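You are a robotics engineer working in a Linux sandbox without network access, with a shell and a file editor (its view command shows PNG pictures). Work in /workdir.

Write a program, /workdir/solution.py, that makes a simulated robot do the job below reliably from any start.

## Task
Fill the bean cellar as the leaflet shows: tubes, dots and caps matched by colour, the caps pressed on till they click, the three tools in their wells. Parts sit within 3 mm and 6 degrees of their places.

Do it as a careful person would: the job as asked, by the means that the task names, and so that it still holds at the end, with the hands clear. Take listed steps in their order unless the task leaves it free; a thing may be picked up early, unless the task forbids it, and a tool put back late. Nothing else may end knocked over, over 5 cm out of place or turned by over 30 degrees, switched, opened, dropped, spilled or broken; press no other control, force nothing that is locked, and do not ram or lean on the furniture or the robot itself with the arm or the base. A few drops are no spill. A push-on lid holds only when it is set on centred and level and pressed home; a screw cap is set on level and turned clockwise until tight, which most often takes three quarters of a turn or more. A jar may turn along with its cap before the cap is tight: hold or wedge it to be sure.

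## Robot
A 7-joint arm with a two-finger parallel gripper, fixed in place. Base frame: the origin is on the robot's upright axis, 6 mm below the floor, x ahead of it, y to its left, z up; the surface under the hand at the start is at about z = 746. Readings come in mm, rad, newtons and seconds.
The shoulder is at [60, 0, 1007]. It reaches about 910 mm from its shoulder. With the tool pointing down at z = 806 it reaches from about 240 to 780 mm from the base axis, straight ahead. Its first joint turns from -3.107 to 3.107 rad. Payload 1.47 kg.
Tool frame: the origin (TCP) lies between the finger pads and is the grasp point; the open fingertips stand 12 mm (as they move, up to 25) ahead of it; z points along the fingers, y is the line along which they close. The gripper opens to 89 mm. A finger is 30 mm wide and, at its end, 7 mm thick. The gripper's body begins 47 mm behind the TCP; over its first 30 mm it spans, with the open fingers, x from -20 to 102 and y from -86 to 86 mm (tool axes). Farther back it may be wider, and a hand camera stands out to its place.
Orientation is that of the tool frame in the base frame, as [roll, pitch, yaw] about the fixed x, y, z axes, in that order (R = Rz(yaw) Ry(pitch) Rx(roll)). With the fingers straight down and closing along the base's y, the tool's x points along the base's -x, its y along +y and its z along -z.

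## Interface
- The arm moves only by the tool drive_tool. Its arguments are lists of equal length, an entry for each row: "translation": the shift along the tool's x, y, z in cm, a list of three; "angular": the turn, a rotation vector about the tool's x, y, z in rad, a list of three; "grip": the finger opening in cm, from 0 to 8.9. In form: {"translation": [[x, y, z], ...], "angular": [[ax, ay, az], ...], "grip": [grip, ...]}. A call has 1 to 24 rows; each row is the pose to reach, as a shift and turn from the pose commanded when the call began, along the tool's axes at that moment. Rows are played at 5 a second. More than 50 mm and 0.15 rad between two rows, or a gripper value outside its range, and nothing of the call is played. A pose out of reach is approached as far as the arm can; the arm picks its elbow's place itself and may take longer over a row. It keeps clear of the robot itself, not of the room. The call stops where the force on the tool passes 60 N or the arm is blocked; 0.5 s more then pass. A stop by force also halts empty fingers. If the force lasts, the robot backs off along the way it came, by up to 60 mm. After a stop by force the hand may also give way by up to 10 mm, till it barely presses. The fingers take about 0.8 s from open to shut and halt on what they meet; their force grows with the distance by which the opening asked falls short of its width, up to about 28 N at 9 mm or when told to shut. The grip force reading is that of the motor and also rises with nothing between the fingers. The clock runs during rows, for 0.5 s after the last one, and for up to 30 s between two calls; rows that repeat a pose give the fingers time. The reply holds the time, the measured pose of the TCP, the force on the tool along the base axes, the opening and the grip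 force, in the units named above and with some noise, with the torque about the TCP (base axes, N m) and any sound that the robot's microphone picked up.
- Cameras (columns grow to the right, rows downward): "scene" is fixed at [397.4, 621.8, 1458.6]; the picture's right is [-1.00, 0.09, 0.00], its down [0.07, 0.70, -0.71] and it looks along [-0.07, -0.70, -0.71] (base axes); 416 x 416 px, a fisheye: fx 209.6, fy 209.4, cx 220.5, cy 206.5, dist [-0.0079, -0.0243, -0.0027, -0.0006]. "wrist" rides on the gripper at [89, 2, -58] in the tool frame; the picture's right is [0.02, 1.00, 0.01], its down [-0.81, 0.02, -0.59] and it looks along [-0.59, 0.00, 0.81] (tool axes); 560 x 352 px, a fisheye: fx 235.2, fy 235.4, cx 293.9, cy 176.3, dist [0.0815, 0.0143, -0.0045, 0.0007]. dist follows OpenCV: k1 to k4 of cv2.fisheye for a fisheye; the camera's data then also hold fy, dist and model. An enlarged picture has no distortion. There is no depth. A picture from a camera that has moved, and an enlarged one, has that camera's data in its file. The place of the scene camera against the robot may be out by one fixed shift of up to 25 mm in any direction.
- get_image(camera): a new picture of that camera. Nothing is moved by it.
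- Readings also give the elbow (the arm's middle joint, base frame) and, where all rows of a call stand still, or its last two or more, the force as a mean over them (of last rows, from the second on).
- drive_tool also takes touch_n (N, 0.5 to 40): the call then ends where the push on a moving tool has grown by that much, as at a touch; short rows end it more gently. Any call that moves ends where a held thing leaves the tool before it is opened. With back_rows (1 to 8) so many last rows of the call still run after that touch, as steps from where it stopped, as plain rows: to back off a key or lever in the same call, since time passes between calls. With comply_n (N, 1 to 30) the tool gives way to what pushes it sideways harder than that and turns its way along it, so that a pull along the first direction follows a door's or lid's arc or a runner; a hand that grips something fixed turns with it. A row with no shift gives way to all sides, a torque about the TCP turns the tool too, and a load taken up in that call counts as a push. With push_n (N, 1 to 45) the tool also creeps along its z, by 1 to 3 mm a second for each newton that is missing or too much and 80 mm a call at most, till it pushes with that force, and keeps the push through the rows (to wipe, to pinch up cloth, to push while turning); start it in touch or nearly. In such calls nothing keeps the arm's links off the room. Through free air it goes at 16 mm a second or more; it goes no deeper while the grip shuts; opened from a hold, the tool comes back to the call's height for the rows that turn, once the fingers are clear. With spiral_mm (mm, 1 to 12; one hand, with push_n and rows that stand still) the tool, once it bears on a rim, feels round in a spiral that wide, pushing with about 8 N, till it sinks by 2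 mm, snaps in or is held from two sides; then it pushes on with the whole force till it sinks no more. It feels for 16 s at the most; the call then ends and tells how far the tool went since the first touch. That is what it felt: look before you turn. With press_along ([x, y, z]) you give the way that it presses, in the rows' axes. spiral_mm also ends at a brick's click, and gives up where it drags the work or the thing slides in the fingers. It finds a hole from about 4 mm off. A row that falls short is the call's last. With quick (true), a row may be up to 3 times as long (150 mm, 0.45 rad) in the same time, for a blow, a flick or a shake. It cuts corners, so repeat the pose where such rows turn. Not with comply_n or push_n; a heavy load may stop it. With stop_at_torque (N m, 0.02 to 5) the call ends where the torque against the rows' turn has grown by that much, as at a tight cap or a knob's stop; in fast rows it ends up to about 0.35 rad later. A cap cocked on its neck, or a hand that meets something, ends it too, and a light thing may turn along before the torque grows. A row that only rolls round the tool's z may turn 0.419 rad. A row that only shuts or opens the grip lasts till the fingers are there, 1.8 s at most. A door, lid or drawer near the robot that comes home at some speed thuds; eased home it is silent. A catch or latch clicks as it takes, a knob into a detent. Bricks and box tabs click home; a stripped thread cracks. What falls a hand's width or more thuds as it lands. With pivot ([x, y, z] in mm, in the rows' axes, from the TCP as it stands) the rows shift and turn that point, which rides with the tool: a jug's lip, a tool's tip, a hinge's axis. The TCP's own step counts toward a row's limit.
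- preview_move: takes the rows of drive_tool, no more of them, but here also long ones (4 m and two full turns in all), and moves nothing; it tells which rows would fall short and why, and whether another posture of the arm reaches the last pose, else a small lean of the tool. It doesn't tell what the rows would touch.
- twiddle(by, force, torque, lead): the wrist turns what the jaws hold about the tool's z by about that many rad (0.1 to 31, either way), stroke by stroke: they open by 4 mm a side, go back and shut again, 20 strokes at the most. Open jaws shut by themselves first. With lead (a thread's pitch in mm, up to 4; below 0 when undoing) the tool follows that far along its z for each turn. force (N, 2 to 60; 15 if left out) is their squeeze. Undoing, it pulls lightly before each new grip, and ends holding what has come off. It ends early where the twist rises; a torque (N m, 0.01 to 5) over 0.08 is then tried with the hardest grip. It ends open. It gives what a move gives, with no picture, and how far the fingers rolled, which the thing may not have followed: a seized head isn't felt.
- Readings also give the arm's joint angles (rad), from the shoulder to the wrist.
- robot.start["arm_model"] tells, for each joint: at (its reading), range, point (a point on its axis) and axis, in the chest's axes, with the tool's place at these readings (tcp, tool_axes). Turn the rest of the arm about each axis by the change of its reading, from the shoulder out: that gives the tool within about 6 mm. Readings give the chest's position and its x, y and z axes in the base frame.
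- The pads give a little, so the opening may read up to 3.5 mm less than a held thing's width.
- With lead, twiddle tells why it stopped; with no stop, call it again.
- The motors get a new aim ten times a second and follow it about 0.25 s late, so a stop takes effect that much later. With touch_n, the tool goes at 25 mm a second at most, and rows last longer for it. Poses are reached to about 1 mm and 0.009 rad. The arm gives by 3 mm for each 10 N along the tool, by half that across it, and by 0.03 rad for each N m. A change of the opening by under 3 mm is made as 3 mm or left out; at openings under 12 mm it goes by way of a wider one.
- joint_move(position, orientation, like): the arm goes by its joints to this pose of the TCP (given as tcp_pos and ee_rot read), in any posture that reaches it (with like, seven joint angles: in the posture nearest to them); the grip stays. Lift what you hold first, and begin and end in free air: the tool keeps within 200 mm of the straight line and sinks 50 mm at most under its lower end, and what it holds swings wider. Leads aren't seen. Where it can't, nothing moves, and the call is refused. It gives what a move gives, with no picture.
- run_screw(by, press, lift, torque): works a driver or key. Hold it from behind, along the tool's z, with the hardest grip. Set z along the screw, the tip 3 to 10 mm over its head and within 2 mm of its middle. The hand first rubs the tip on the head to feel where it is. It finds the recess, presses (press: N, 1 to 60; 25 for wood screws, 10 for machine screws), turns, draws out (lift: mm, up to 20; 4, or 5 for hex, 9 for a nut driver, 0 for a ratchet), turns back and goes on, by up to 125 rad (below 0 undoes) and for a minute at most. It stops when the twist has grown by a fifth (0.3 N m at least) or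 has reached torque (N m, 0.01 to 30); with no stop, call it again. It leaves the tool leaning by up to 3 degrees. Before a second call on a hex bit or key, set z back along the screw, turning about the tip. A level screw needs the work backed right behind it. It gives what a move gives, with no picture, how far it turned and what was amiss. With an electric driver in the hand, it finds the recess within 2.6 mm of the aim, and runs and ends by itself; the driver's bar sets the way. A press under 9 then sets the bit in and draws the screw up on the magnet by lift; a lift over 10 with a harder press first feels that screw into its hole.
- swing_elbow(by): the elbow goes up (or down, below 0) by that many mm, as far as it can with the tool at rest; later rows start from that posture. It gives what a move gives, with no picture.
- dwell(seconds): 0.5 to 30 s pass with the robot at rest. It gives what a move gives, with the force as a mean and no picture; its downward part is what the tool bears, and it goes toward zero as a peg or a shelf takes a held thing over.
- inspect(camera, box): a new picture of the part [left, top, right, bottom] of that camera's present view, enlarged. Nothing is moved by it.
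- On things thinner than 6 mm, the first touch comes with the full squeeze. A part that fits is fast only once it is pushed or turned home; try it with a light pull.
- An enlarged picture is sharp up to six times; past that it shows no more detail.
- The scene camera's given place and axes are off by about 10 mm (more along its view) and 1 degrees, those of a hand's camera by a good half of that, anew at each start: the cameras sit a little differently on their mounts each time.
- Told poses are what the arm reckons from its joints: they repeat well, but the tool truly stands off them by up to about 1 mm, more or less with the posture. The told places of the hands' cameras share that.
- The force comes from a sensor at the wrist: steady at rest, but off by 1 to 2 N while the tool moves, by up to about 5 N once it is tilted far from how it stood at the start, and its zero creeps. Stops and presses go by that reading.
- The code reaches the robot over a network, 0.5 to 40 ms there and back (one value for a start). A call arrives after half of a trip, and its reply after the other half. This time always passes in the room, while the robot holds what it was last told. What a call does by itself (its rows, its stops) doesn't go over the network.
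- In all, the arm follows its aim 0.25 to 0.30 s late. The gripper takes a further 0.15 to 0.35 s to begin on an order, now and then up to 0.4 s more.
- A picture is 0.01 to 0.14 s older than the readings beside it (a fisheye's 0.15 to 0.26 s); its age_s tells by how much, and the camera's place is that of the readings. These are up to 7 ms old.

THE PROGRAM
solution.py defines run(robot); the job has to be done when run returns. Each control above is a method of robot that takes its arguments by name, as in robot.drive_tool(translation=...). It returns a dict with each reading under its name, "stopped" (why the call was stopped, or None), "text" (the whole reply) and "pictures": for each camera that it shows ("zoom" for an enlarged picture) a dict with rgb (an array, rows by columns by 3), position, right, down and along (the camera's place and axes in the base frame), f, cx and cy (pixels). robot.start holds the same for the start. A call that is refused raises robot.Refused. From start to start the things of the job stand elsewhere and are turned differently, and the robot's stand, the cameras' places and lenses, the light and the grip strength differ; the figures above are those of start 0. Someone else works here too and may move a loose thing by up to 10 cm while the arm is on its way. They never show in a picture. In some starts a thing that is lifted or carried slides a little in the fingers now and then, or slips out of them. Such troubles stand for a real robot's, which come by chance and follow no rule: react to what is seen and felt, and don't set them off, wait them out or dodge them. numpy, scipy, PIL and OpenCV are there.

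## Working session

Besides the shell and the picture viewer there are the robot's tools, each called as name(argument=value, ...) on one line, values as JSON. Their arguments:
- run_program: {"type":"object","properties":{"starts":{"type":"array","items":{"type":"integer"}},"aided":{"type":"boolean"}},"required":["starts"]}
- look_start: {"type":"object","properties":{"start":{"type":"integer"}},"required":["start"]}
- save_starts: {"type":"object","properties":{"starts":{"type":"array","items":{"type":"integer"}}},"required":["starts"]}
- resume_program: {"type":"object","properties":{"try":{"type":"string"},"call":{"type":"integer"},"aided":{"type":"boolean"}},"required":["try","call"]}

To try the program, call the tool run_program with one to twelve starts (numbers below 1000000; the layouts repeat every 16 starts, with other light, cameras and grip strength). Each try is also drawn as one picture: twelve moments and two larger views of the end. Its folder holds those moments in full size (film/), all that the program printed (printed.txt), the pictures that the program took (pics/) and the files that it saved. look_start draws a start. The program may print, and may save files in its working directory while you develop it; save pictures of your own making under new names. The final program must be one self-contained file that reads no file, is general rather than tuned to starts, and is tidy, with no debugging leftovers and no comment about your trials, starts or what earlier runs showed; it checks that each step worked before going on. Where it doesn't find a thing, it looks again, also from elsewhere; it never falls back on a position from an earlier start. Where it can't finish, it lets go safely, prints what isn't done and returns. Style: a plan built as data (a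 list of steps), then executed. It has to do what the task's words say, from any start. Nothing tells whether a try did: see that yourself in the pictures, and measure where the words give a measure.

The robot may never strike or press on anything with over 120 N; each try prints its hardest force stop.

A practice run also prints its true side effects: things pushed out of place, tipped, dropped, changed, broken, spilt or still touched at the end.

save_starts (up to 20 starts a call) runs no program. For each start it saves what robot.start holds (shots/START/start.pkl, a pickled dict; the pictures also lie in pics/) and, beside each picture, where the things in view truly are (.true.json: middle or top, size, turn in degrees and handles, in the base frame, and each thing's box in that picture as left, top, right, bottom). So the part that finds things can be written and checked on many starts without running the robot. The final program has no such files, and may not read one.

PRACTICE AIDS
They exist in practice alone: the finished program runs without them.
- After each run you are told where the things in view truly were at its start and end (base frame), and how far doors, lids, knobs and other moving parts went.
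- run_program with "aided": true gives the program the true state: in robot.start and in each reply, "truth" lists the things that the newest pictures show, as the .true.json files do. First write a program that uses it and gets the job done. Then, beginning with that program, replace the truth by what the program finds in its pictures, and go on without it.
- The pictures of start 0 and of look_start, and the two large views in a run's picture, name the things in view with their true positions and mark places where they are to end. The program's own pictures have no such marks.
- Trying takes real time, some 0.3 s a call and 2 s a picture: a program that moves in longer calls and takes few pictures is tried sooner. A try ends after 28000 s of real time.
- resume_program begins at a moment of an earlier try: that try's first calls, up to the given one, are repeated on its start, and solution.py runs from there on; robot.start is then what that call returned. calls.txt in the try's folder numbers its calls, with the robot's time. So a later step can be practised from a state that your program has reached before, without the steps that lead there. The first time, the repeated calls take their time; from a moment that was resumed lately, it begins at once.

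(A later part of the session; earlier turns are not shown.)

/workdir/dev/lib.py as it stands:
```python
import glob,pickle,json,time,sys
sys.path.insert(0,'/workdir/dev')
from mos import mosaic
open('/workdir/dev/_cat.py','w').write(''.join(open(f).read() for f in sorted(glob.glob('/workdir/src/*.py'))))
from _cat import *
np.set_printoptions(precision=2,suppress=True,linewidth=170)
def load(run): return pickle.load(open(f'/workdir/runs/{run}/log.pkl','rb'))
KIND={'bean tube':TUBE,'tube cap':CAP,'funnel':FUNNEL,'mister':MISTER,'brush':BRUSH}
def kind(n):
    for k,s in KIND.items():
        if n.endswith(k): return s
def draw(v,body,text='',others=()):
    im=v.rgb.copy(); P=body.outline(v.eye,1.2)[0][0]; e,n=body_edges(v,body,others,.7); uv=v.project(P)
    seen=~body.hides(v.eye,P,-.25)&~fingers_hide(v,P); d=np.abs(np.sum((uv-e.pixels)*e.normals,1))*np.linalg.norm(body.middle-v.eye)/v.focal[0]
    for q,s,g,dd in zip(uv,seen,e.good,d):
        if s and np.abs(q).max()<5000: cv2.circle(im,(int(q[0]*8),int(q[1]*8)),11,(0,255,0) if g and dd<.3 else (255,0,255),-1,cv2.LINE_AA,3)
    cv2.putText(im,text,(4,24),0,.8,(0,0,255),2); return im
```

run_program(starts=[173,174,175,176,177,178,179,180,181,182,183,184])

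```text
start 173: the program ran to its end; ended at 837 s after 514 calls; force stops 0; side effects: none; picture: runs/039_start173/film.png
truly, at the start (base frame, mm): bean cellar block middle [596.0, 263.0, 769.0], turned -139.0 degrees; red bean tube middle [431.0, 426.0, 799.0], turned 105.0 degrees; orange bean tube middle [279.0, 588.0, 794.0], turned 94.0 degrees; yellow bean tube middle [382.0, 670.0, 794.0], turned 28.0 degrees; green bean tube middle [450.0, 521.0, 799.0], turned -30.0 degrees; blue bean tube middle [392.0, 480.0, 799.0], turned 120.0 degrees; purple bean tube middle [489.0, 467.0, 799.0], turned 112.0 degrees; bean funnel middle [828.0, 119.0, 785.0], turned 155.0 degrees; bean mister middle [284.0, 465.0, 792.0], turned -113.0 degrees; grinder brush middle [343.0, 382.0, 797.0], turned -129.0 degrees; red tube cap middle [713.0, 110.0, 774.0], turned 18.0 degrees; orange tube cap middle [747.0, 59.0, 774.0], turned -116.0 degrees; yellow tube cap middle [777.0, -10.0, 774.0], turned 126.0 degrees; green tube cap middle [664.0, 87.0, 774.0], turned -29.0 degrees; blue tube cap middle [696.0, 32.0, 774.0], turned 144.0 degrees; purple tube cap middle [724.0, -34.0, 774.0], turned -3.0 degrees
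truly, at the end (base frame, mm): bean cellar block middle [597.0, 263.0, 769.0], turned -139.0 degrees; red bean tube middle [702.0, 317.0, 806.0], turned 82.0 degrees; orange bean tube middle [667.0, 287.0, 806.0], turned 36.0 degrees; yellow bean tube middle [633.0, 257.0, 806.0], turned -10.0 degrees; green bean tube middle [598.0, 226.0, 806.0], turned -91.0 degrees; blue bean tube middle [564.0, 197.0, 806.0], turned 76.0 degrees; purple bean tube middle [529.0, 166.0, 806.0], turned 75.0 degrees; bean funnel middle [642.0, 343.0, 792.0], turned 113.0 degrees; bean mister middle [576.0, 285.0, 799.0], turned 134.0 degrees; grinder brush middle [511.0, 229.0, 804.0], turned -67.0 degrees; red tube cap middle [702.0, 317.0, 847.0], turned 60.0 degrees; orange tube cap middle [667.0, 287.0, 847.0], turned -95.0 degrees; yellow tube cap middle [633.0, 257.0, 847.0], turned -178.0 degrees; green tube cap middle [598.0, 226.0, 847.0], turned 0.0 degrees; blue tube cap middle [564.0, 197.0, 847.0], turned 152.0 degrees; purple tube cap middle [529.0, 166.0, 847.0], turned -125.0 degrees
The bean cellar is filled.

start 174: the program ran to its end; ended at 868 s after 512 calls; force stops 0; side effects: none; picture: runs/039_start174/film.png
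truly, at the start (base frame, mm): bean cellar block middle [457.0, 268.0, 770.0], turned -33.0 degrees; red bean tube middle [337.0, 585.0, 799.0], turned -135.0 degrees; orange bean tube middle [325.0, 438.0, 799.0], turned 97.0 degrees; yellow bean tube middle [299.0, 497.0, 799.0], turned -159.0 degrees; green bean tube middle [495.0, 477.0, 794.0], turned 39.0 degrees; blue bean tube middle [272.0, 557.0, 799.0], turned -93.0 degrees; purple bean tube middle [363.0, 526.0, 799.0], turned -75.0 degrees; bean funnel middle [714.0, 39.0, 785.0], turned -106.0 degrees; bean mister middle [247.0, 617.0, 787.0], turned 78.0 degrees; grinder brush middle [232.0, 413.0, 797.0], turned 81.0 degrees; red tube cap middle [563.0, -94.0, 775.0], turned -29.0 degrees; orange tube cap middle [519.0, 29.0, 775.0], turned 108.0 degrees; yellow tube cap middle [605.0, 56.0, 775.0], turned 171.0 degrees; green tube cap middle [561.0, -26.0, 775.0], turned -131.0 degrees; blue tube cap middle [647.0, -60.0, 775.0], turned 79.0 degrees; purple tube cap middle [611.0, -9.0, 775.0], turned 62.0 degrees
truly, at the end (base frame, mm): bean cellar block middle [457.0, 268.0, 770.0], turned -33.0 degrees; red bean tube middle [378.0, 354.0, 806.0], turned -159.0 degrees; orange bean tube middle [416.0, 329.0, 806.0], turned 19.0 degrees; yellow bean tube middle [454.0, 304.0, 806.0], turned 119.0 degrees; green bean tube middle [491.0, 279.0, 806.0], turned -27.0 degrees; blue bean tube middle [530.0, 254.0, 806.0], turned 179.0 degrees; purple bean tube middle [568.0, 230.0, 806.0], turned -154.0 degrees; bean funnel middle [370.0, 289.0, 792.0], turned -52.0 degrees; bean mister middle [441.0, 243.0, 799.0], turned 64.0 degrees; grinder brush middle [512.0, 196.0, 804.0], turned -94.0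 degrees; red tube cap middle [378.0, 354.0, 847.0], turned 99.0 degrees; orange tube cap middle [416.0, 329.0, 847.0], turned 86.0 degrees; yellow tube cap middle [454.0, 304.0, 847.0], turned 147.0 degrees; green tube cap middle [491.0, 279.0, 847.0], turned -147.0 degrees; blue tube cap middle [530.0, 254.0, 847.0], turned 66.0 degrees; purple tube cap middle [568.0, 230.0, 847.0], turned 46.0 degrees
The bean cellar is filled.

start 175: the program ran to its end; ended at 1132 s after 644 calls; force stops 0; side effects: none; picture: runs/039_start175/film.png
truly, at the start (base frame, mm): bean cellar block middle [494.0, 203.0, 758.0], turned -53.0 degrees; red bean tube middle [278.0, 487.0, 788.0], turned 25.0 degrees; orange bean tube middle [328.0, 339.0, 788.0], turned -84.0 degrees; yellow bean tube middle [227.0, 433.0, 788.0], turned 59.0 degrees; green bean tube middle [485.0, 373.0, 783.0], turned -102.0 degrees; blue bean tube middle [278.0, 386.0, 788.0], turned -56.0 degrees; purple bean tube middle [328.0, 441.0, 788.0], turned 6.0 degrees; bean funnel middle [762.0, 57.0, 773.0], turned 141.0 degrees; bean mister middle [182.0, 466.0, 776.0], turned -26.0 degrees; grinder brush middle [248.0, 276.0, 786.0], turned 61.0 degrees; red tube cap middle [652.0, -15.0, 763.0], turned -107.0 degrees; orange tube cap middle [614.0, -50.0, 763.0], turned 29.0 degrees; yellow tube cap middle [578.0, 14.0, 763.0], turned 18.0 degrees; green tube cap middle [740.0, -45.0, 763.0], turned 175.0 degrees; blue tube cap middle [666.0, -131.0, 763.0], turned 43.0 degrees; purple tube cap middle [648.0, 38.0, 763.0], turned 60.0 degrees
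truly, at the end (base frame, mm): bean cellar block middle [494.0, 203.0, 758.0], turned -53.0 degrees; red bean tube middle [447.0, 317.0, 796.0], turned -26.0 degrees; orange bean tube middle [475.0, 278.0, 796.0], turned -127.0 degrees; yellow bean tube middle [504.0, 240.0, 796.0], turned -7.0 degrees; green bean tube middle [532.0, 202.0, 796.0], turned 177.0 degrees; blue bean tube middle [561.0, 163.0, 796.0], turned -156.0 degrees; purple bean tube middle [589.0, 125.0, 796.0], turned -94.0 degrees; bean funnel middle [415.0, 257.0, 781.0], turned 173.0 degrees; bean mister middle [469.0, 184.0, 788.0], turned -64.0 degrees; grinder brush middle [522.0, 112.0, 794.0], turned 26.0 degrees; red tube cap middle [447.0, 317.0, 839.0], turned -3.0 degrees; orange tube cap middle [475.0, 278.0, 839.0], turned 14.0 degrees; yellow tube cap middle [504.0, 240.0, 839.0], turned -8.0 degrees; green tube cap middle [532.0, 202.0, 839.0], turned 135.0 degrees; blue tube cap middle [561.0, 163.0, 839.0], turned 150.0 degrees; purple tube cap middle [589.0, 125.0, 839.0], turned 16.0 degrees
orange tube: it is no longer where it was
orange tube: it is no longer where it was
orange tube: it is no longer where it was
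orange tube: it is no longer where it was
red cap: it is no longer where it was
The bean cellar is filled.

start 176: the program ran to its end; ended at 1394 s after 769 calls; force stops 0; side effects: none; picture: runs/039_start176/film.png
truly, at the start (base frame, mm): bean cellar block middle [515.0, 309.0, 767.0], turned -31.0 degrees; red bean tube middle [603.0, 14.0, 796.0], turned 86.0 degrees; orange bean tube middle [170.0, 546.0, 791.0], turned -89.0 degrees; yellow bean tube middle [647.0, -34.0, 796.0], turned 27.0 degrees; green bean tube middle [612.0, 111.0, 796.0], turned 158.0 degrees; blue bean tube middle [559.0, 63.0, 796.0], turned 28.0 degrees; purple bean tube middle [656.0, 62.0, 796.0], turned 142.0 degrees; bean funnel middle [243.0, 399.0, 782.0], turned -109.0 degrees; bean mister middle [761.0, 89.0, 789.0], turned 71.0 degrees; grinder brush middle [693.0, 164.0, 794.0], turned -163.0 degrees; red tube cap middle [356.0, 528.0, 772.0], turned -49.0 degrees; orange tube cap middle [250.0, 501.0, 772.0], turned 112.0 degrees; yellow tube cap middle [299.0, 583.0, 772.0], turned -157.0 degrees; green tube cap middle [369.0, 441.0, 772.0], turned 124.0 degrees; blue tube cap middle [401.0, 500.0, 772.0], turned -26.0 degrees; purple tube cap middle [325.0, 484.0, 772.0], turned 91.0 degrees
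truly, at the end (base frame, mm): bean cellar block middle [515.0, 309.0, 767.0], turned -31.0 degrees; red bean tube middle [432.0, 391.0, 803.0], turned 128.0 degrees; orange bean tube middle [470.0, 368.0, 803.0], turned 177.0 degrees; yellow bean tube middle [510.0, 344.0, 803.0], turned 16.0 degrees; green bean tube middle [549.0, 322.0, 803.0], turned 138.0 degrees; blue bean tube middle [588.0, 298.0, 803.0], turned 2.0 degrees; purple bean tube middle [627.0, 275.0, 803.0], turned 118.0 degrees; bean funnel middle [425.0, 327.0, 789.0], turned -100.0 degrees; bean mister middle [499.0, 283.0, 796.0], turned 94.0 degrees; grinder brush middle [635.0, 216.0, 755.0], turned -37.0 degrees; red tube cap middle [432.0, 391.0, 844.0], turned 77.0 degrees; orange tube cap middle [470.0, 368.0, 844.0], turned 12.0 degrees; yellow tube cap middle [510.0, 344.0, 844.0], turned 134.0 degrees; green tube cap middle [549.0, 322.0, 844.0], turned -12.0 degrees; blue tube cap middle [588.0, 298.0, 844.0], turned -128.0 degrees; purple tube cap middle [627.0, 275.0, 844.0], turned 11.0 degrees
orange cap: it is no longer where it was
brush: it slipped out of the fingers
brush: it is no longer where it was
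brush: it is no longer where it was
brush: it is no longer where it was
brush: it is no longer where it was
brush: it is no longer where it was
brush: it is no longer where it was
brush: it is no longer where it was
brush: it is no longer where it was
brush: it is no longer where it was
Not done: brush

start 177: the program ran to its end; ended at 942 s after 552 calls; force stops 0; side effects: none; picture: runs/039_start177/film.png
truly, at the start (base frame, mm): bean cellar block middle [482.0, 363.0, 761.0], turned 48.0 degrees; red bean tube middle [662.0, 164.0, 790.0], turned -11.0 degrees; orange bean tube middle [216.0, 691.0, 785.0], turned 48.0 degrees; yellow bean tube middle [612.0, 205.0, 790.0], turned -35.0 degrees; green bean tube middle [617.0, 110.0, 790.0], turned -131.0 degrees; blue bean tube middle [567.0, 152.0, 790.0], turned 113.0 degrees; purple bean tube middle [667.0, 68.0, 790.0], turned 166.0 degrees; bean funnel middle [221.0, 497.0, 776.0], turned 140.0 degrees; bean mister middle [761.0, 204.0, 783.0], turned 9.0 degrees; grinder brush middle [685.0, 269.0, 788.0], turned 90.0 degrees; red tube cap middle [308.0, 561.0, 766.0], turned -7.0 degrees; orange tube cap middle [295.0, 640.0, 766.0], turned 6.0 degrees; yellow tube cap middle [251.0, 591.0, 766.0], turned 77.0 degrees; green tube cap middle [325.0, 511.0, 766.0], turned 142.0 degrees; blue tube cap middle [373.0, 540.0, 766.0], turned 84.0 degrees; purple tube cap middle [347.0, 611.0, 766.0], turned -147.0 degrees
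truly, at the end (base frame, mm): bean cellar block middle [482.0, 363.0, 761.0], turned 48.0 degrees; red bean tube middle [387.0, 298.0, 797.0], turned 31.0 degrees; orange bean tube middle [417.0, 332.0, 797.0], turned 19.0 degrees; yellow bean tube middle [446.0, 365.0, 797.0], turned -7.0 degrees; green bean tube middle [476.0, 399.0, 797.0], turned -94.0 degrees; blue bean tube middle [506.0, 433.0, 797.0], turned 144.0 degrees; purple bean tube middle [536.0, 467.0, 797.0], turned -152.0 degrees; bean funnel middle [448.0, 280.0, 783.0], turned 26.0 degrees; bean mister middle [504.0, 344.0, 790.0], turned 129.0 degrees; grinder brush middle [561.0, 406.0, 795.0], turned 41.0 degrees; red tube cap middle [387.0, 298.0, 837.0], turned -17.0 degrees; orange tube cap middle [417.0, 332.0, 837.0], turned -65.0 degrees; yellow tube cap middle [446.0, 365.0, 837.0], turned 24.0 degrees; green tube cap middle [476.0, 399.0, 837.0], turned 97.0 degrees; blue tube cap middle [506.0, 433.0, 837.0], turned 43.0 degrees; purple tube cap middle [536.0, 467.0, 837.0], turned -164.0 degrees
red cap: it is no longer where it was
The bean cellar is filled.

start 178: the program ran to its end; ended at 827 s after 509 calls; force stops 0; side effects: none; picture: runs/039_start178/film.png
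truly, at the start (base frame, mm): bean cellar block middle [396.0, 279.0, 753.0], turned 55.0 degrees; red bean tube middle [344.0, 499.0, 781.0], turned -87.0 degrees; orange bean tube middle [205.0, 532.0, 781.0], turned -157.0 degrees; yellow bean tube middle [252.0, 490.0, 781.0], turned -28.0 degrees; green bean tube middle [297.0, 541.0, 781.0], turned -177.0 degrees; blue bean tube middle [299.0, 449.0, 781.0], turned -133.0 degrees; purple bean tube middle [250.0, 583.0, 781.0], turned -40.0 degrees; bean funnel middle [720.0, 125.0, 767.0], turned 74.0 degrees; bean mister middle [161.0, 581.0, 769.0], turned -146.0 degrees; grinder brush middle [227.0, 390.0, 779.0], turned 43.0 degrees; red tube cap middle [613.0, -14.0, 757.0], turned 77.0 degrees; orange tube cap middle [650.0, 51.0, 757.0], turned -61.0 degrees; yellow tube cap middle [623.0, 91.0, 757.0], turned -24.0 degrees; green tube cap middle [652.0, -42.0, 757.0], turned 80.0 degrees; blue tube cap middle [585.0, 40.0, 757.0], turned -24.0 degrees; purple tube cap middle [690.0, 14.0, 757.0], turned 32.0 degrees
truly, at the end (base frame, mm): bean cellar block middle [396.0, 279.0, 753.0], turned 55.0 degrees; red bean tube middle [312.0, 204.0, 787.0], turned -98.0 degrees; orange bean tube middle [337.0, 240.0, 787.0], turned 160.0 degrees; yellow bean tube middle [362.0, 276.0, 787.0], turned -60.0 degrees; green bean tube middle [386.0, 312.0, 787.0], turned 164.0 degrees; blue bean tube middle [411.0, 348.0, 787.0], turned -155.0 degrees; purple bean tube middle [435.0, 383.0, 787.0], turned -71.0 degrees; bean funnel middle [374.0, 196.0, 774.0], turned 29.0 degrees; bean mister middle [421.0, 263.0, 781.0], turned 116.0 degrees; grinder brush middle [467.0, 330.0, 785.0], turned -44.0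 degrees; red tube cap middle [312.0, 204.0, 827.0], turned 121.0 degrees; orange tube cap middle [337.0, 240.0, 827.0], turned 9.0 degrees; yellow tube cap middle [362.0, 276.0, 827.0], turned 52.0 degrees; green tube cap middle [386.0, 312.0, 827.0], turned 169.0 degrees; blue tube cap middle [411.0, 348.0, 827.0], turned 12.0 degrees; purple tube cap middle [435.0, 383.0, 827.0], turned 71.0 degrees
The bean cellar is filled.

start 179: the program ran to its end; ended at 860 s after 525 calls; force stops 0; side effects: none; picture: runs/039_start179/film.png
truly, at the start (base frame, mm): bean cellar block middle [473.0, -124.0, 765.0], turned -15.0 degrees; red bean tube middle [554.0, 202.0, 796.0], turned -70.0 degrees; orange bean tube middle [458.0, 285.0, 790.0], turned -145.0 degrees; yellow bean tube middle [474.0, 141.0, 796.0], turned 42.0 degrees; green bean tube middle [609.0, 93.0, 790.0], turned -40.0 degrees; blue bean tube middle [547.0, 134.0, 796.0], turned 19.0 degrees; purple bean tube middle [467.0, 72.0, 796.0], turned 0.0 degrees; bean funnel middle [577.0, -424.0, 781.0], turned -107.0 degrees; bean mister middle [530.0, 286.0, 783.0], turned -85.0 degrees; grinder brush middle [369.0, 97.0, 793.0], turned -128.0 degrees; red tube cap middle [488.0, -326.0, 770.0], turned 167.0 degrees; orange tube cap middle [448.0, -467.0, 770.0], turned 22.0 degrees; yellow tube cap middle [371.0, -488.0, 770.0], turned -41.0 degrees; green tube cap middle [380.0, -418.0, 770.0], turned 67.0 degrees; blue tube cap middle [423.0, -321.0, 770.0], turned -71.0 degrees; purple tube cap middle [477.0, -403.0, 770.0], turned 74.0 degrees
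truly, at the end (base frame, mm): bean cellar block middle [473.0, -124.0, 765.0], turned -15.0 degrees; red bean tube middle [366.0, -65.0, 803.0], turned -123.0 degrees; orange bean tube middle [412.0, -77.0, 803.0], turned 165.0 degrees; yellow bean tube middle [458.0, -89.0, 803.0], turned -7.0 degrees; green bean tube middle [504.0, -102.0, 803.0], turned -106.0 degrees; blue bean tube middle [550.0, -114.0, 803.0], turned -12.0 degrees; purple bean tube middle [596.0, -126.0, 803.0], turned -25.0 degrees; bean funnel middle [378.0, -131.0, 788.0], turned -173.0 degrees; bean mister middle [465.0, -155.0, 796.0], turned 153.0 degrees; grinder brush middle [551.0, -178.0, 801.0], turned 124.0 degrees; red tube cap middle [366.0, -65.0, 846.0], turned -141.0 degrees; orange tube cap middle [412.0, -77.0, 846.0], turned 87.0 degrees; yellow tube cap middle [458.0, -89.0, 846.0], turned 31.0 degrees; green tube cap middle [504.0, -102.0, 846.0], turned 134.0 degrees; blue tube cap middle [550.0, -114.0, 846.0], turned -15.0 degrees; purple tube cap middle [596.0, -126.0, 846.0], turned 103.0 degrees
The bean cellar is filled.

start 180: the program ran to its end; ended at 864 s after 526 calls; force stops 0; side effects: none; picture: runs/039_start180/film.png
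truly, at the start (base frame, mm): bean cellar block middle [540.0, 379.0, 765.0], turned 9.0 degrees; red bean tube middle [323.0, 667.0, 792.0], turned 145.0 degrees; orange bean tube middle [234.0, 659.0, 787.0], turned -50.0 degrees; yellow bean tube middle [390.0, 546.0, 792.0], turned -138.0 degrees; green bean tube middle [497.0, 636.0, 787.0], turned 52.0 degrees; blue bean tube middle [374.0, 634.0, 792.0], turned -162.0 degrees; purple bean tube middle [339.0, 579.0, 792.0], turned 107.0 degrees; bean funnel middle [751.0, 239.0, 779.0], turned 147.0 degrees; bean mister middle [172.0, 582.0, 780.0], turned 159.0 degrees; grinder brush middle [330.0, 480.0, 790.0], turned -41.0 degrees; red tube cap middle [692.0, 148.0, 769.0], turned -112.0 degrees; orange tube cap middle [598.0, 149.0, 769.0], turned 122.0 degrees; yellow tube cap middle [628.0, 111.0, 769.0], turned 13.0 degrees; green tube cap middle [748.0, 139.0, 769.0], turned 117.0 degrees; blue tube cap middle [630.0, 202.0, 769.0], turned -160.0 degrees; purple tube cap middle [712.0, 85.0, 769.0], turned -10.0 degrees
truly, at the end (base frame, mm): bean cellar block middle [540.0, 379.0, 765.0], turned 9.0 degrees; red bean tube middle [432.0, 389.0, 798.0], turned 116.0 degrees; orange bean tube middle [474.0, 396.0, 798.0], turned -101.0 degrees; blue bean tube middle [599.0, 415.0, 798.0], turned 144.0 degrees; purple bean tube middle [640.0, 421.0, 798.0], turned 52.0 degrees; bean funnel middle [466.0, 339.0, 785.0], turned -134.0 degrees; bean mister middle [545.0, 352.0, 792.0], turned 176.0 degrees; grinder brush middle [623.0, 363.0, 796.0], turned -17.0 degrees; red tube cap middle [432.0, 389.0, 836.0], turned 49.0 degrees; orange tube cap middle [474.0, 396.0, 836.0], turned 143.0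 degrees; yellow tube cap middle [515.0, 402.0, 836.0], turned 26.0 degrees; green tube cap middle [556.0, 408.0, 836.0], turned 129.0 degrees; blue tube cap middle [599.0, 415.0, 836.0], turned -156.0 degrees; purple tube cap middle [640.0, 421.0, 836.0], turned 6.0 degrees; tube cap board middle [706.0, 186.0, 753.0], turned -40.0 degrees; bean tube board middle [329.0, 563.0, 753.0], turned -33.0 degrees
The bean cellar is filled.

start 181: the program ran to its end; ended at 853 s after 496 calls; force stops 0; side effects: none; picture: runs/039_start181/film.png
truly, at the start (base frame, mm): bean cellar block middle [552.0, 301.0, 763.0], turned 37.0 degrees; red bean tube middle [345.0, 492.0, 793.0], turned 124.0 degrees; orange bean tube middle [309.0, 550.0, 793.0], turned -5.0 degrees; yellow bean tube middle [407.0, 531.0, 793.0], turned 123.0 degrees; green bean tube middle [560.0, 468.0, 788.0], turned 55.0 degrees; blue bean tube middle [382.0, 434.0, 793.0], turned 119.0 degrees; purple bean tube middle [371.0, 589.0, 793.0], turned -64.0 degrees; bean funnel middle [811.0, 146.0, 778.0], turned -176.0 degrees; bean mister middle [233.0, 483.0, 786.0], turned 19.0 degrees; grinder brush middle [289.0, 394.0, 791.0], turned -44.0 degrees; red tube cap middle [658.0, 55.0, 768.0], turned 119.0 degrees; orange tube cap middle [668.0, 146.0, 768.0], turned -115.0 degrees; yellow tube cap middle [622.0, 97.0, 768.0], turned 167.0 degrees; green tube cap middle [708.0, -33.0, 768.0], turned -45.0 degrees; blue tube cap middle [758.0, 16.0, 768.0], turned 156.0 degrees; purple tube cap middle [720.0, 106.0, 768.0], turned 104.0 degrees
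truly, at the end (base frame, mm): bean cellar block middle [552.0, 301.0, 763.0], turned 37.0 degrees; red bean tube middle [440.0, 254.0, 800.0], turned 85.0 degrees; orange bean tube middle [478.0, 281.0, 800.0], turned -34.0 degrees; yellow bean tube middle [516.0, 311.0, 800.0], turned 87.0 degrees; green bean tube middle [554.0, 339.0, 800.0], turned 68.0 degrees; blue bean tube middle [591.0, 368.0, 800.0], turned 103.0 degrees; purple bean tube middle [629.0, 396.0, 800.0], turned -88.0 degrees; bean funnel middle [501.0, 223.0, 786.0], turned -76.0 degrees; bean mister middle [571.0, 277.0, 793.0], turned -90.0 degrees; grinder brush middle [642.0, 330.0, 798.0], turned -141.0 degrees; red tube cap middle [440.0, 254.0, 843.0], turned 146.0 degrees; orange tube cap middle [478.0, 281.0, 843.0], turned -108.0 degrees; yellow tube cap middle [516.0, 311.0, 843.0], turned 179.0 degrees; green tube cap middle [554.0, 339.0, 843.0], turned -20.0 degrees; blue tube cap middle [591.0, 368.0, 843.0], turned 178.0 degrees; purple tube cap middle [629.0, 396.0, 843.0], turned 133.0 degrees
orange cap: it is no longer where it was
The bean cellar is filled.

start 182: the program ran to its end; ended at 970 s after 580 calls; force stops 0; side effects: none; picture: runs/039_start182/film.png
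truly, at the start (base frame, mm): bean cellar block middle [480.0, 198.0, 757.0], turned -4.0 degrees; red bean tube middle [851.0, 117.0, 786.0], turned 17.0 degrees; orange bean tube middle [199.0, 503.0, 781.0], turned 123.0 degrees; yellow bean tube middle [254.0, 568.0, 781.0], turned -135.0 degrees; green bean tube middle [809.0, 62.0, 786.0], turned -145.0 degrees; blue bean tube middle [757.0, 100.0, 786.0], turned -90.0 degrees; purple bean tube middle [799.0, 156.0, 786.0], turned 98.0 degrees; bean funnel middle [341.0, 467.0, 772.0], turned 49.0 degrees; bean mister middle [706.0, 139.0, 779.0], turned 159.0 degrees; grinder brush middle [740.0, -5.0, 784.0], turned -71.0 degrees; red tube cap middle [347.0, 339.0, 762.0], turned 137.0 degrees; orange tube cap middle [316.0, 282.0, 762.0], turned -60.0 degrees; yellow tube cap middle [221.0, 409.0, 762.0], turned -46.0 degrees; green tube cap middle [246.0, 315.0, 762.0], turned 38.0 degrees; blue tube cap middle [299.0, 383.0, 762.0], turned 180.0 degrees; purple tube cap middle [178.0, 349.0, 762.0], turned -108.0 degrees
truly, at the end (base frame, mm): bean cellar block middle [480.0, 198.0, 757.0], turned -4.0 degrees; red bean tube middle [369.0, 233.0, 793.0], turned 55.0 degrees; orange bean tube middle [415.0, 231.0, 793.0], turned 60.0 degrees; yellow bean tube middle [459.0, 228.0, 793.0], turned 166.0 degrees; green bean tube middle [504.0, 225.0, 793.0], turned -144.0 degrees; blue bean tube middle [548.0, 222.0, 793.0], turned -101.0 degrees; purple bean tube middle [593.0, 219.0, 793.0], turned 82.0 degrees; bean funnel middle [394.0, 174.0, 779.0], turned -104.0 degrees; bean mister middle [478.0, 169.0, 786.0], turned -127.0 degrees; grinder brush middle [562.0, 163.0, 791.0], turned 16.0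 degrees; red tube cap middle [369.0, 233.0, 833.0], turned 116.0 degrees; orange tube cap middle [415.0, 231.0, 833.0], turned -142.0 degrees; yellow tube cap middle [459.0, 228.0, 833.0], turned -89.0 degrees; green tube cap middle [504.0, 225.0, 833.0], turned 22.0 degrees; blue tube cap middle [548.0, 222.0, 833.0], turned 149.0 degrees; purple tube cap middle [593.0, 219.0, 833.0], turned -169.0 degrees
green cap: it is no longer where it was
The bean cellar is filled.

start 183: the program ran to its end; ended at 941 s after 561 calls; force stops 0; side effects: none; picture: runs/039_start183/film.png
truly, at the start (base frame, mm): bean cellar block middle [478.0, 323.0, 761.0], turned -58.0 degrees; red bean tube middle [620.0, 35.0, 789.0], turned -172.0 degrees; orange bean tube middle [551.0, 137.0, 789.0], turned -172.0 degrees; yellow bean tube middle [190.0, 635.0, 784.0], turned -128.0 degrees; green bean tube middle [586.0, 86.0, 789.0], turned -14.0 degrees; blue bean tube middle [675.0, 72.0, 789.0], turned 53.0 degrees; purple bean tube middle [641.0, 123.0, 789.0], turned -37.0 degrees; bean funnel middle [266.0, 517.0, 775.0], turned -3.0 degrees; bean mister middle [484.0, 75.0, 782.0], turned -61.0 degrees; grinder brush middle [537.0, -4.0, 787.0], turned -40.0 degrees; red tube cap middle [199.0, 439.0, 766.0], turned 146.0 degrees; orange tube cap middle [227.0, 344.0, 766.0], turned 178.0 degrees; yellow tube cap middle [134.0, 435.0, 766.0], turned -43.0 degrees; green tube cap middle [239.0, 404.0, 766.0], turned 134.0 degrees; blue tube cap middle [138.0, 484.0, 766.0], turned -164.0 degrees; purple tube cap middle [188.0, 393.0, 766.0], turned 15.0 degrees
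truly, at the end (base frame, mm): bean cellar block middle [478.0, 323.0, 761.0], turned -58.0 degrees; red bean tube middle [444.0, 428.0, 795.0], turned -122.0 degrees; orange bean tube middle [467.0, 392.0, 795.0], turned 120.0 degrees; yellow bean tube middle [489.0, 356.0, 795.0], turned 112.0 degrees; green bean tube middle [512.0, 319.0, 795.0], turned -66.0 degrees; blue bean tube middle [535.0, 283.0, 795.0], turned 3.0 degrees; purple bean tube middle [558.0, 247.0, 795.0], turned -91.0 degrees; bean funnel middle [412.0, 376.0, 782.0], turned -40.0 degrees; bean mister middle [454.0, 309.0, 789.0], turned -40.0 degrees; grinder brush middle [496.0, 240.0, 793.0], turned -8.0 degrees; red tube cap middle [444.0, 428.0, 834.0], turned 154.0 degrees; orange tube cap middle [467.0, 392.0, 834.0], turned 64.0 degrees; yellow tube cap middle [489.0, 356.0, 834.0], turned 171.0 degrees; green tube cap middle [512.0, 319.0, 834.0], turned 41.0 degrees; blue tube cap middle [535.0, 283.0, 834.0], turned 72.0 degrees; purple tube cap middle [558.0, 247.0, 834.0], turned -101.0 degrees
yellow cap: it is no longer where it was
The bean cellar is filled.

start 184: the program ran to its end; ended at 937 s after 548 calls; force stops 0; side effects: none; picture: runs/039_start184/film.png
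truly, at the start (base frame, mm): bean cellar block middle [461.0, -303.0, 762.0], turned 141.0 degrees; red bean tube middle [475.0, 60.0, 789.0], turned 129.0 degrees; orange bean tube middle [538.0, -2.0, 789.0], turned 123.0 degrees; yellow bean tube middle [471.0, -61.0, 789.0], turned 12.0 degrees; green bean tube middle [596.0, -159.0, 785.0], turned 152.0 degrees; blue bean tube middle [473.0, 0.0, 789.0], turned -100.0 degrees; purple bean tube middle [540.0, 58.0, 789.0], turned -50.0 degrees; bean funnel middle [463.0, -543.0, 776.0], turned -21.0 degrees; bean mister middle [384.0, 139.0, 778.0], turned 111.0 degrees; grinder brush middle [383.0, -44.0, 787.0], turned -179.0 degrees; red tube cap middle [312.0, -488.0, 767.0], turned -73.0 degrees; orange tube cap middle [392.0, -606.0, 767.0], turned -2.0 degrees; yellow tube cap middle [383.0, -534.0, 767.0], turned -67.0 degrees; green tube cap middle [319.0, -636.0, 767.0], turned 160.0 degrees; blue tube cap middle [358.0, -486.0, 767.0], turned -135.0 degrees; purple tube cap middle [299.0, -573.0, 767.0], turned -52.0 degrees
truly, at the end (base frame, mm): bean cellar block middle [461.0, -303.0, 762.0], turned 141.0 degrees; red bean tube middle [527.0, -388.0, 796.0], turned 48.0 degrees; orange bean tube middle [495.0, -363.0, 796.0], turned 54.0 degrees; yellow bean tube middle [462.0, -336.0, 796.0], turned -48.0 degrees; green bean tube middle [429.0, -309.0, 796.0], turned 160.0 degrees; blue bean tube middle [396.0, -284.0, 796.0], turned -109.0 degrees; purple bean tube middle [363.0, -257.0, 796.0], turned -65.0 degrees; bean funnel middle [541.0, -330.0, 783.0], turned -93.0 degrees; bean mister middle [479.0, -281.0, 789.0], turned 125.0 degrees; grinder brush middle [417.0, -232.0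, 794.0], turned -135.0 degrees; red tube cap middle [527.0, -388.0, 834.0], turned -44.0 degrees; orange tube cap middle [495.0, -363.0, 834.0], turned 21.0 degrees; yellow tube cap middle [462.0, -336.0, 834.0], turned -63.0 degrees; green tube cap middle [429.0, -309.0, 834.0], turned -172.0 degrees; blue tube cap middle [396.0, -284.0, 834.0], turned -130.0 degrees; purple tube cap middle [363.0, -257.0, 834.0], turned -39.0 degrees
red cap: it is no longer where it was
The bean cellar is filled.
```

```bash
cd /workdir; ls runs/039_start176 runs/039_start176/pics | head -20; ls runs/039_start176/pics | tail -150 | grep png | tr '\n' ' '; sed -n 495,620p runs/039_start176/calls.txt | cut -c1-160; cat dev/showraw.py; cat dev/dbg.py
```

```text
runs/039_start176:
calls.txt
film
film.png
pics
printed.txt
solution.py

runs/039_start176/pics:
000_scene.json
000_scene.png
000_wrist.json
000_wrist.png
004_zoom.json
004_zoom.png
006_zoom.json
006_zoom.png
009_zoom.json
009_zoom.png
011_zoom.json
514_zoom.png 516_zoom.png 521_zoom.png 522_zoom.png 528_zoom.png 534_zoom.png 538_zoom.png 540_zoom.png 542_zoom.png 547_zoom.png 548_zoom.png 553_zoom.png 559_zoom.png 564_zoom.png 567_zoom.png 575_zoom.png 579_zoom.png 584_zoom.png 589_wrist.png 591_wrist.png 593_wrist.png 595_wrist.png 597_wrist.png 599_wrist.png 601_wrist.png 603_wrist.png 605_wrist.png 607_wrist.png 612_zoom.png 617_zoom.png 623_zoom.png 626_zoom.png 630_zoom.png 632_zoom.png 638_zoom.png 642_zoom.png 652_zoom.png 656_zoom.png 659_zoom.png 663_zoom.png 668_zoom.png 678_zoom.png 681_zoom.png 684_zoom.png 688_zoom.png 692_zoom.png 703_zoom.png 706_zoom.png 709_zoom.png 711_zoom.png 716_zoom.png 721_zoom.png 725_zoom.png 736_zoom.png 739_zoom.png 743_zoom.png 747_zoom.png 757_zoom.png 760_zoom.png 764_zoom.png 768_zoom.png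 773_zoom.png 779_zoom.png 782_zoom.png 785_zoom.png 789_zoom.png 794_zoom.png 800_zoom.png 804_zoom.png 807_zoom.png 811_zoom.png 816_zoom.png 822_zoom.png 825_zoom.png 828_zoom.png 495 847.6 s drive_tool
496 847.6 s inspect
497 848.5 s inspect
498 850.4 s drive_tool
499 851.1 s drive_tool
500 855.1 s drive_tool
501 855.1 s inspect
502 856.6 s drive_tool
503 859.7 s drive_tool
504 863.6 s drive_tool
505 865.0 s drive_tool
506 867.1 s drive_tool
507 867.1 s inspect
508 869.0 s drive_tool
509 870.3 s drive_tool
510 873.1 s drive_tool
511 874.6 s drive_tool
512 874.6 s inspect
513 877.2 s drive_tool
514 880.2 s drive_tool
515 880.2 s inspect
516 882.5 s drive_tool
517 883.7 s drive_tool
518 885.2 s drive_tool
519 885.7 s drive_tool
520 886.8 s drive_tool
521 888.6 s drive_tool
522 889.9 s drive_tool
523 889.9 s inspect
524 890.9 s drive_tool
525 894.5 s drive_tool
526 895.8 s drive_tool
527 895.8 s inspect
528 896.9 s drive_tool
529 902.3 s drive_tool
530 903.6 s drive_tool
531 903.6 s inspect
532 910.6 s drive_tool
533 912.5 s drive_tool
534 913.5 s swing_elbow
535 917.3 s drive_tool
536 917.3 s get_image
537 919.8 s drive_tool
538 919.8 s get_image
539 922.4 s drive_tool
540 922.4 s get_image
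541 925.0 s drive_tool
542 925.0 s get_image
543 927.5 s drive_tool
544 927.5 s get_image
545 930.3 s drive_tool
546 930.3 s get_image
547 932.9 s drive_tool
548 932.9 s get_image
549 935.4 s drive_tool
550 935.4 s get_image
551 938.4 s drive_tool
552 938.4 s get_image
553 941.1 s drive_tool
554 941.1 s get_image
555 972.0 s swing_elbow
556 974.7 s drive_tool
557 976.3 s drive_tool
558 976.3 s inspect
559 977.4 s drive_tool
560 978.3 s swing_elbow
561 981.2 s drive_tool
562 982.8 s drive_tool
563 982.8 s inspect
564 984.0 s drive_tool
565 984.9 s drive_tool
566 987.9 s joint_move
567 991.0 s drive_tool
568 992.6 s drive_tool
569 992.6 s inspect
570 1001.7 s drive_tool
571 1005.4 s drive_tool
572 1005.4 s inspect
573 1011.0 s drive_tool
574 1012.5 s drive_tool
575 1014.1 s drive_tool
576 1014.1 s inspect
577 1018.6 s drive_tool
578 1018.6 s inspect
579 1020.7 s drive_tool
580 1026.3 s drive_tool
581 1027.5 s drive_tool
582 1029.0 s drive_tool
583 1029.0 s inspect
584 1030.3 s drive_tool
585 1033.3 s drive_tool
586 1034.8 s drive_tool
587 1034.8 s inspect
588 1036.0 s drive_tool
589 1036.9 s drive_tool
590 1038.0 s joint_move
591 1039.1 s joint_move
592 1040.2 s joint_move
593 1043.9 s drive_tool
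594 1047.2 s joint_move
595 1050.3 s drive_tool
596 1051.8 s drive_tool
597 1051.8 s inspect
598 1060.5 s drive_tool
599 1061.6 s swing_elbow
600 1065.3 s drive_tool
601 1065.3 s inspect
602 1069.2 s drive_tool
603 1070.8 s drive_tool
604 1070.8 s inspect
605 1072.7 s drive_tool
606 1075.4 s drive_tool
607 1077.0 s drive_tool
608 1077.0 s inspect
609 1078.2 s drive_tool
610 1081.2 s drive_tool
611 1082.8 s drive_tool
612 1082.8 s inspect
613 1083.9 s drive_tool
614 1084.9 s drive_tool
615 1086.0 s joint_move
616 1087.0 s joint_move
617 1088.1 s joint_move
618 1091.5 s drive_tool
619 1094.5 s joint_move
620 1097.7 s drive_tool
import sys; sys.path.insert(0,'/workdir/dev')
from showfit import *
ims=[]
for a in sys.argv[1:]:
    run,ns=a.split(':')
    alln=[int(l.split()[0]) for l in open(f'/workdir/runs/{run}/calls.txt') if 'inspect' in l or 'get_image' in l]
    for n in ns.split(','):
        if '-' in n:
            lo,hi=map(int,n.split('-')); L=[k for k in alln if lo<=k<=hi]
        else: L=[int(n)]
        for k in L:
            im=np.array(Image.open(picfile(run,k)).convert('RGB')); cv2.putText(im,str(k),(10,50),0,1.6,(0,255,255),3); ims.append(im)
mosaic(ims,'/tmp/m.png',min(len(ims),5),300)


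# ======== practice harness (not part of the final program)
import pickle as _pk, traceback as _tb, time as _time
_G = dict(job=None, truth={}, fits=[], scans=[], n=0, clock=0., step=None, ev=[], taps=0, stack=[], drops={}, skip=[], low={}, press=[])
_f = open('trace.txt', 'w')
np.set_printoptions(precision=1, suppress=True, linewidth=200)
def _log(*a): print('[%d %.0fs]' % (_G['n'], _G['clock']), *a, file=_f, flush=True)
def _ev(t): _G['ev'].append('%d:%s' % (_G['n'], t))
def _name(step):
    return {'tube': '%s bean tube' % step.colour, 'cap': '%s tube cap' % step.colour, 'funnel': 'bean funnel', 'mister': 'bean mister', 'brush': 'grinder brush'}[step.shape.name]
def _tr(step):
    t = _G['truth'].get(_name(step)) if step else None
    return '' if not t else 'T%s/%s' % (np.array(t['centre']).astype(int), t['tilt'])
_enc = lambda b: (b.shape.name, b.scale, b.foot, b.axis, b.hue) if isinstance(b, Body) else ('block', b.top, b.yaw, b.scale)
_pic = lambda view: {k: v for k, v in view.picture.items() if k not in ('rgb', 'covered')}
class _Spy:
    def __init__(s, r): s.r = r; s.start = r.start; s.Refused = r.Refused; s.rng = np.random.default_rng(int(abs(sum(r.start['tcp_pos'])) * 10 + r.start['pictures']['wrist']['f'] * 100))
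    def drop(s, kw):
        n = len(kw['grip']); k = int(s.rng.integers(1, n - 4)); g = kw['grip'][0]
        s.r.drive_tool(translation=kw['translation'][:k + 4], angular=kw['angular'][:k + 4], grip=[g] * k + [min(8.9, g + 2.5)] * 4); _G['n'] += 1
        _ev('DROP')
        return s.r.drive_tool(translation=[[0, 0, 0]] * 2, angular=[[0, 0, 0]] * 2, grip=[g] * 2)
    def __getattr__(s, name):
        def call(**kw):
            _G['n'] += 1
            try:
                if name == 'drive_tool' and _G['stack'][-2:] == ['hover', 'go'] and abs(kw['translation'][-1][0]) + abs(kw['translation'][-1][1]) + abs(kw['translation'][-1][2]) > 3 and len(kw['grip']) > 3 and (len(kw['grip']) > 7 or s.rng.random() < .3) and _G['drops'].get(str(_G['step']), 0) > 0:
                    _G['drops'][str(_G['step'])] -= 1; r = s.drop(kw)
                else: r = getattr(s.r, name)(**kw)
            except Exception as e: _log(name, 'REFUSED', e); _ev('REFUSED ' + name); _G['n'] -= 1; raise
            seen = {t['name']: t for t in r.get('truth') or []}
            for k, t in seen.items():
                o = _G.setdefault('last', {}).get(k); j = _G['job']
                if o and np.linalg.norm(np.subtract(o['centre'], t['centre'])) > 4 and not (j.arm.held and k == _name(j.holding)):
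                    _log('MOVED', k, o['centre'], t['centre'], t['tilt'], 'tcp was', j.arm.position)
                _G['last'][k] = t
            _G['truth'] = seen
            for p in r.get('pictures', {}).values(): p['n'] = _G['n']
            if 'tcp_pos' in r:
                _G['clock'] = r['clock']
                extra = [l[:110] for l in r['text'].split('\n') if not l.startswith(('clock', 'tcp_pos', 'ee_rot', 'contact_f', 'mean f', 'wrist_t', 'grip_w', 'finger_f', 'joint', 'elbow', 'chest', 'hardest', 'stops so'))]
                extra = [l.replace('the force on the tool changed by as much as was asked', 'TOUCH').split('; the commanded')[0] for l in extra]
                _log('  ', name[:1], len(kw.get('grip', [])), *['%s%s' % (k[0], v) for k, v in kw.items() if k.endswith(('_n', '_mm'))], np.array(r['tcp_pos']), 'F', np.array(r['contact_force']).round().astype(int), 'w', r['grip_width'], 'J', np.array(r['joint angles'])[[1, 2, 4, 5, 6]], *extra, _tr(_G['step']))
                if name == 'joint_move': _ev('jm')
                if name == 'swing_elbow': _G['sw'] = _G.get('sw', 0) + 1
                if abs(r['joint angles'][4]) > 1.57 and r['joint angles'][5] < 0 and not _G.get('flip'): _ev('FLIP')
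                _G['flip'] = abs(r['joint angles'][4]) > 1.57 and r['joint angles'][5] < 0
                for l in extra:
                    if 'TOUCH' not in l and l != 'heard: snap' and name != 'swing_elbow': _ev(l.replace('out of reach, approached as far as the arm can', 'OOR')[:44])
                    if l == 'heard: snap': _G['press'].append(round(max(r['contact_force'][2], _G['job'].arm.force[2])))
            return r
        return call
def _hook(owner, name, after=None, quiet=False):
    old = globals()[name] if owner is None else getattr(owner, name, None)
    if old is None: return
    def new(*a, **k):
        if owner is Job:
            _G['job'] = a[0]
            if name == 'perform': _G['step'] = a[1]
        if after is None and not quiet: _log(name.upper(), *[x for x in a[1:] if isinstance(x, Step)])
        _G['stack'].append(name)
        try: r = old(*a, **k)
        except Trouble as e:
            if not hasattr(e, 'seen'): e.seen = 1; _log('TROUBLE', name, e)
            raise
        finally: _G['stack'].pop()
        if after: after(r, *a)
        return r
    if owner is None: globals()[name] = new
    else: setattr(owner, name, new)
def _m(r, view, body, frame, nudges, spread, others=()):
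    where = [s for s in _G['stack'] if s not in ('work', 'perform', 'take')][-1:] or ['']
    _G['fits'].append(dict(n=_G['n'], where=where[0], step=str(_G['step']), pic=_pic(view), fix=_G['job'].arm.fix, guess=_enc(body), fit=_enc(r[0]), share=r[1], others=[_enc(o) for o in others], truth=_G['truth']))
    _log('measure', where[0], body.shape.name, '%.2f' % r[1], 'd', (r[0].at(body.shape.grip_at) - body.at(body.shape.grip_at)) @ frame, 'ax', np.degrees((r[0].axis - body.axis) @ frame)[:2], 'mid', r[0].middle, '/%.0f' % np.degrees(r[0].lean), _tr(_G['step']))
_hook(None, 'measure', _m)
_hook(None, 'calibrate', lambda r, *a: _log('calibrate', len(a[0]), r[0][:3], np.degrees(r[0][3:]), r[1], r[2]))
_hook(None, 'best_distinct', lambda r, scored, count, *a: count < 10 and _log('best', [('%.2f' % s, b.middle.round().astype(int).tolist(), round(np.degrees(b.lean))) for s, b in r], 'next %.2f' % max([s for s, b in scored if all(np.linalg.norm(b.middle - o.middle) > 30 for _, o in r)] or [0])))
_hook(Scene, 'scan', lambda r, sc, *a: _G['scans'].append(dict(n=_G['n'], step=str(_G['step']), pics=[_pic(l[0]) for l in r[0].layers], fix=sc.arm.fix, block=_enc(sc.block), known=[_enc(o) for o in sc.others()], hue=dict(sc.hues), truth=dict(_G.get('last', {})))))
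for _n in ('study_block', 'survey', 'seek', 'refind_block', 'confirm'): _hook(Scene, _n)
for _n in ('go', 'verify'): _hook(Scene, _n, quiet=True)
_hook(Scene, 'viewpoints', lambda r, *a: _log('viewpoints', len(r)))
_hook(None, 'find_leaflet', lambda r, *a: (_log('leaflet', r), r or _ev('NO LEAFLET')))
for _n in ('perform', 'enter', 'press', 'set_down', 'lay_down', 'drag', 'look_over'): _hook(Job, _n)
for _n in ('work', 'take', 'reach_for', 'carry', 'hover', 'place', 'line_up'): _hook(Job, _n, quiet=True)
_rem = Job.remaining
Job.remaining = lambda j: [s for s in _rem(j) if not _G['skip'] or str(s) in _G['skip']]
def _held(r, j, *a):
    h = j.arm.held; o = _G.get('held'); _G['held'] = (j.origin, h)
    _log('held', h.foot, '%.1f' % np.degrees(upright_tilt(h)), 'mid', j.arm.in_hand().middle, _tr(_G['step']))
    g = _G['fits'][-1]['guess']; d = np.linalg.norm(g[2] - j.arm.in_hand().foot)
    if d > 2.5: _ev('slid %.0f' % d)
_hook(Job, 'gauge_held', _held)
_ver = Scene.verify
def _verify(sc, step):
    old, _G['step'] = _G['step'], step
    try: return _ver(sc, step)
    finally: _G['step'] = old
Scene.verify = _verify
_hook(Scene, 'follow_block', lambda r, sc, *a: _log('block', r, sc.block.top, '%.2f' % np.degrees(sc.block.yaw)))
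_hook(Job, 'depth', lambda r, j, s: (_G.update(taps=_G['taps'] + (r < 5.5)), _log('depth %.2f' % r, 'off', (j.arm.in_hand().foot - j.mouth(s))[:2] @ j.arm.axes[:2, :2])))
_hook(Job, 'choose_grasp', lambda r, j, s, *a: r and _log('grasp', np.degrees(Rotation.from_matrix(r.axes).as_euler('xyz')).round(), 'az %.0f' % np.degrees(azimuth(j.scene.bodies[s].foot)), 'open %.0f' % r.opening, 'room %.1f' % j.scene.surroundings(s).room(j.scene.bodies[s].foot + r.offset, r.axes, r.opening)))
_run = run
def run(robot):
    t0 = _time.time()
    try: _run(_Spy(robot))
    except Exception: _log(_tb.format_exc()); print('CRASH', _tb.format_exc()[-300:])
    _pk.dump(_G['fits'], open('fits.pkl', 'wb')); _pk.dump(_G['scans'], open('scans.pkl', 'wb'))
    print('swings', _G.get('sw'), 'missed taps', _G['taps'], 'snaps', _G['press'], 'real %.0f cpu %.0f' % (_time.time() - t0, _time.process_time()), ' ; '.join(_G['ev'])[:330])
```

View /workdir/runs/039_start176/film.png

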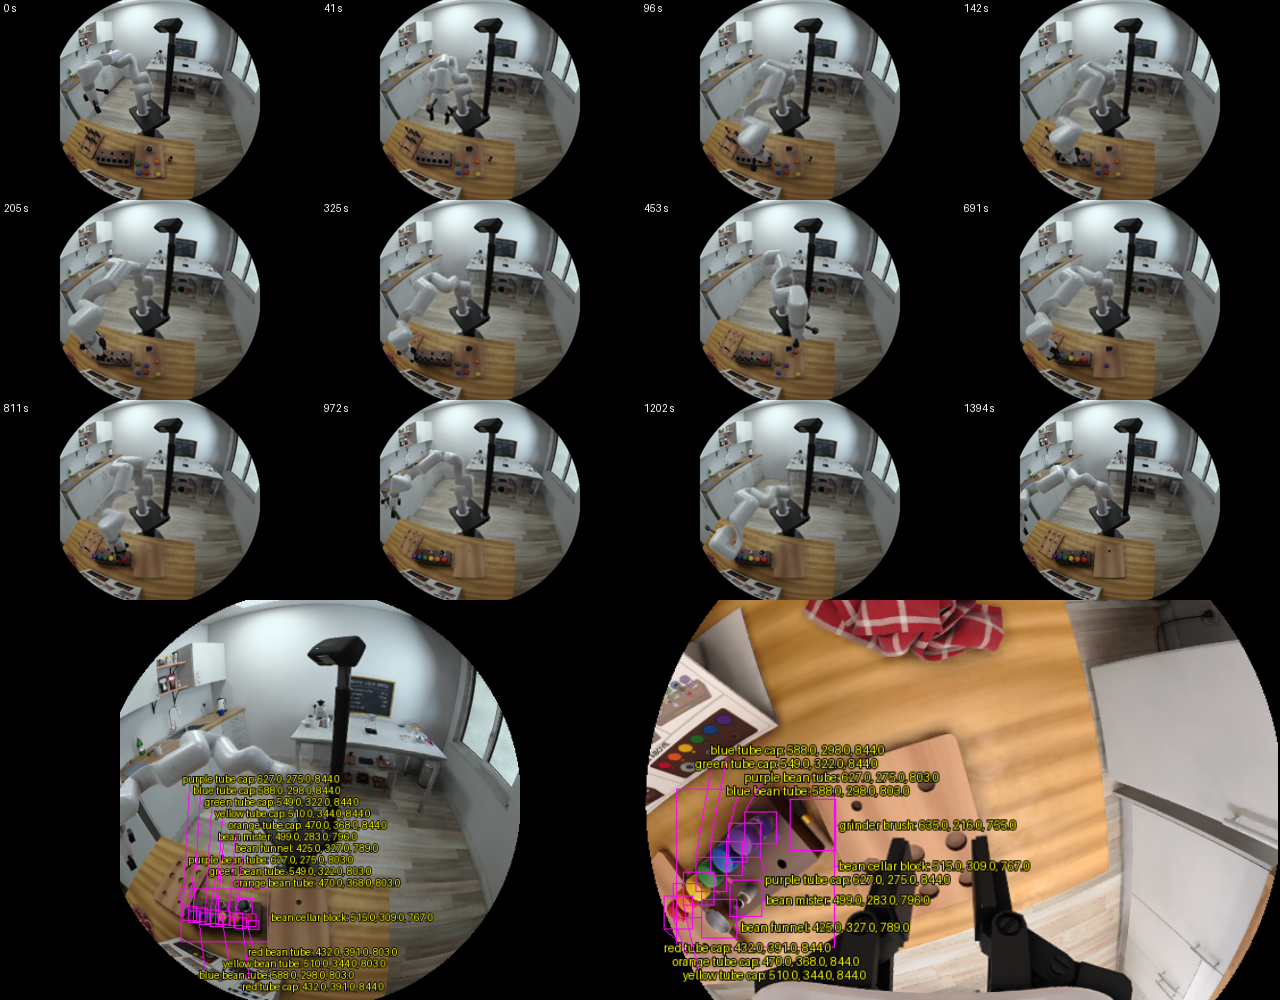

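```bash
cd /workdir && python3 dev/showraw.py 039_start176:505-531,556-660 && cp /tmp/m.png /tmp/m1.png; grep -n "" runs/039_start175/calls.txt | sed -n 60,175p | grep -c inspect;  python3 dev/showraw.py 039_start175:66-175; cat dev/showfit.py
```

```text
28
import sys; sys.path.insert(0,'/workdir/dev')
from lib import *
import pickle
from PIL import Image
SH={s.name:s for s in (TUBE,CAP,FUNNEL,MISTER,BRUSH)}
def dec(e): return Block(*e[1:]) if e[0]=='block' else Body(SH[e[0]],*e[1:])
def picfile(run,n):
    ns=[int(l.split()[0]) for l in open(f'/workdir/runs/{run}/calls.txt') if 'inspect' in l or 'get_image' in l]
    fs=sorted([p for p in glob.glob(f'/workdir/runs/{run}/pics/*.png') if not p.split('/')[-1].startswith('000_')],key=lambda p:int(p.split('/')[-1].split('_')[0]))
    assert len(ns)==len(fs),(len(ns),len(fs))
    return fs[ns.index(n)]
def fitview(run,f):
    fn=picfile(run,f['pic'].get('n',f['n']))
    return View({**f['pic'],'rgb':np.array(Image.open(fn).convert('RGB'))},f['fix'])
if __name__=='__main__':
    ims=[]
    for a in sys.argv[1:]:
        run,ns=a.split(':'); fits=pickle.load(open(f'/workdir/runs/{run}/fits.pkl','rb'))
        for n in ns.split(','):
            raw=n.endswith('r'); n=int(n.rstrip('r'))
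            f=[f for f in fits if f['n']==n][-1]; v=fitview(run,f)
            ims.append(v.rgb if raw else draw(v,dec(f['fit']),'%.2f'%f['share'],[dec(o) for o in f['others']]))
    mosaic(ims,'/tmp/m.png',min(len(ims),4),400)
```

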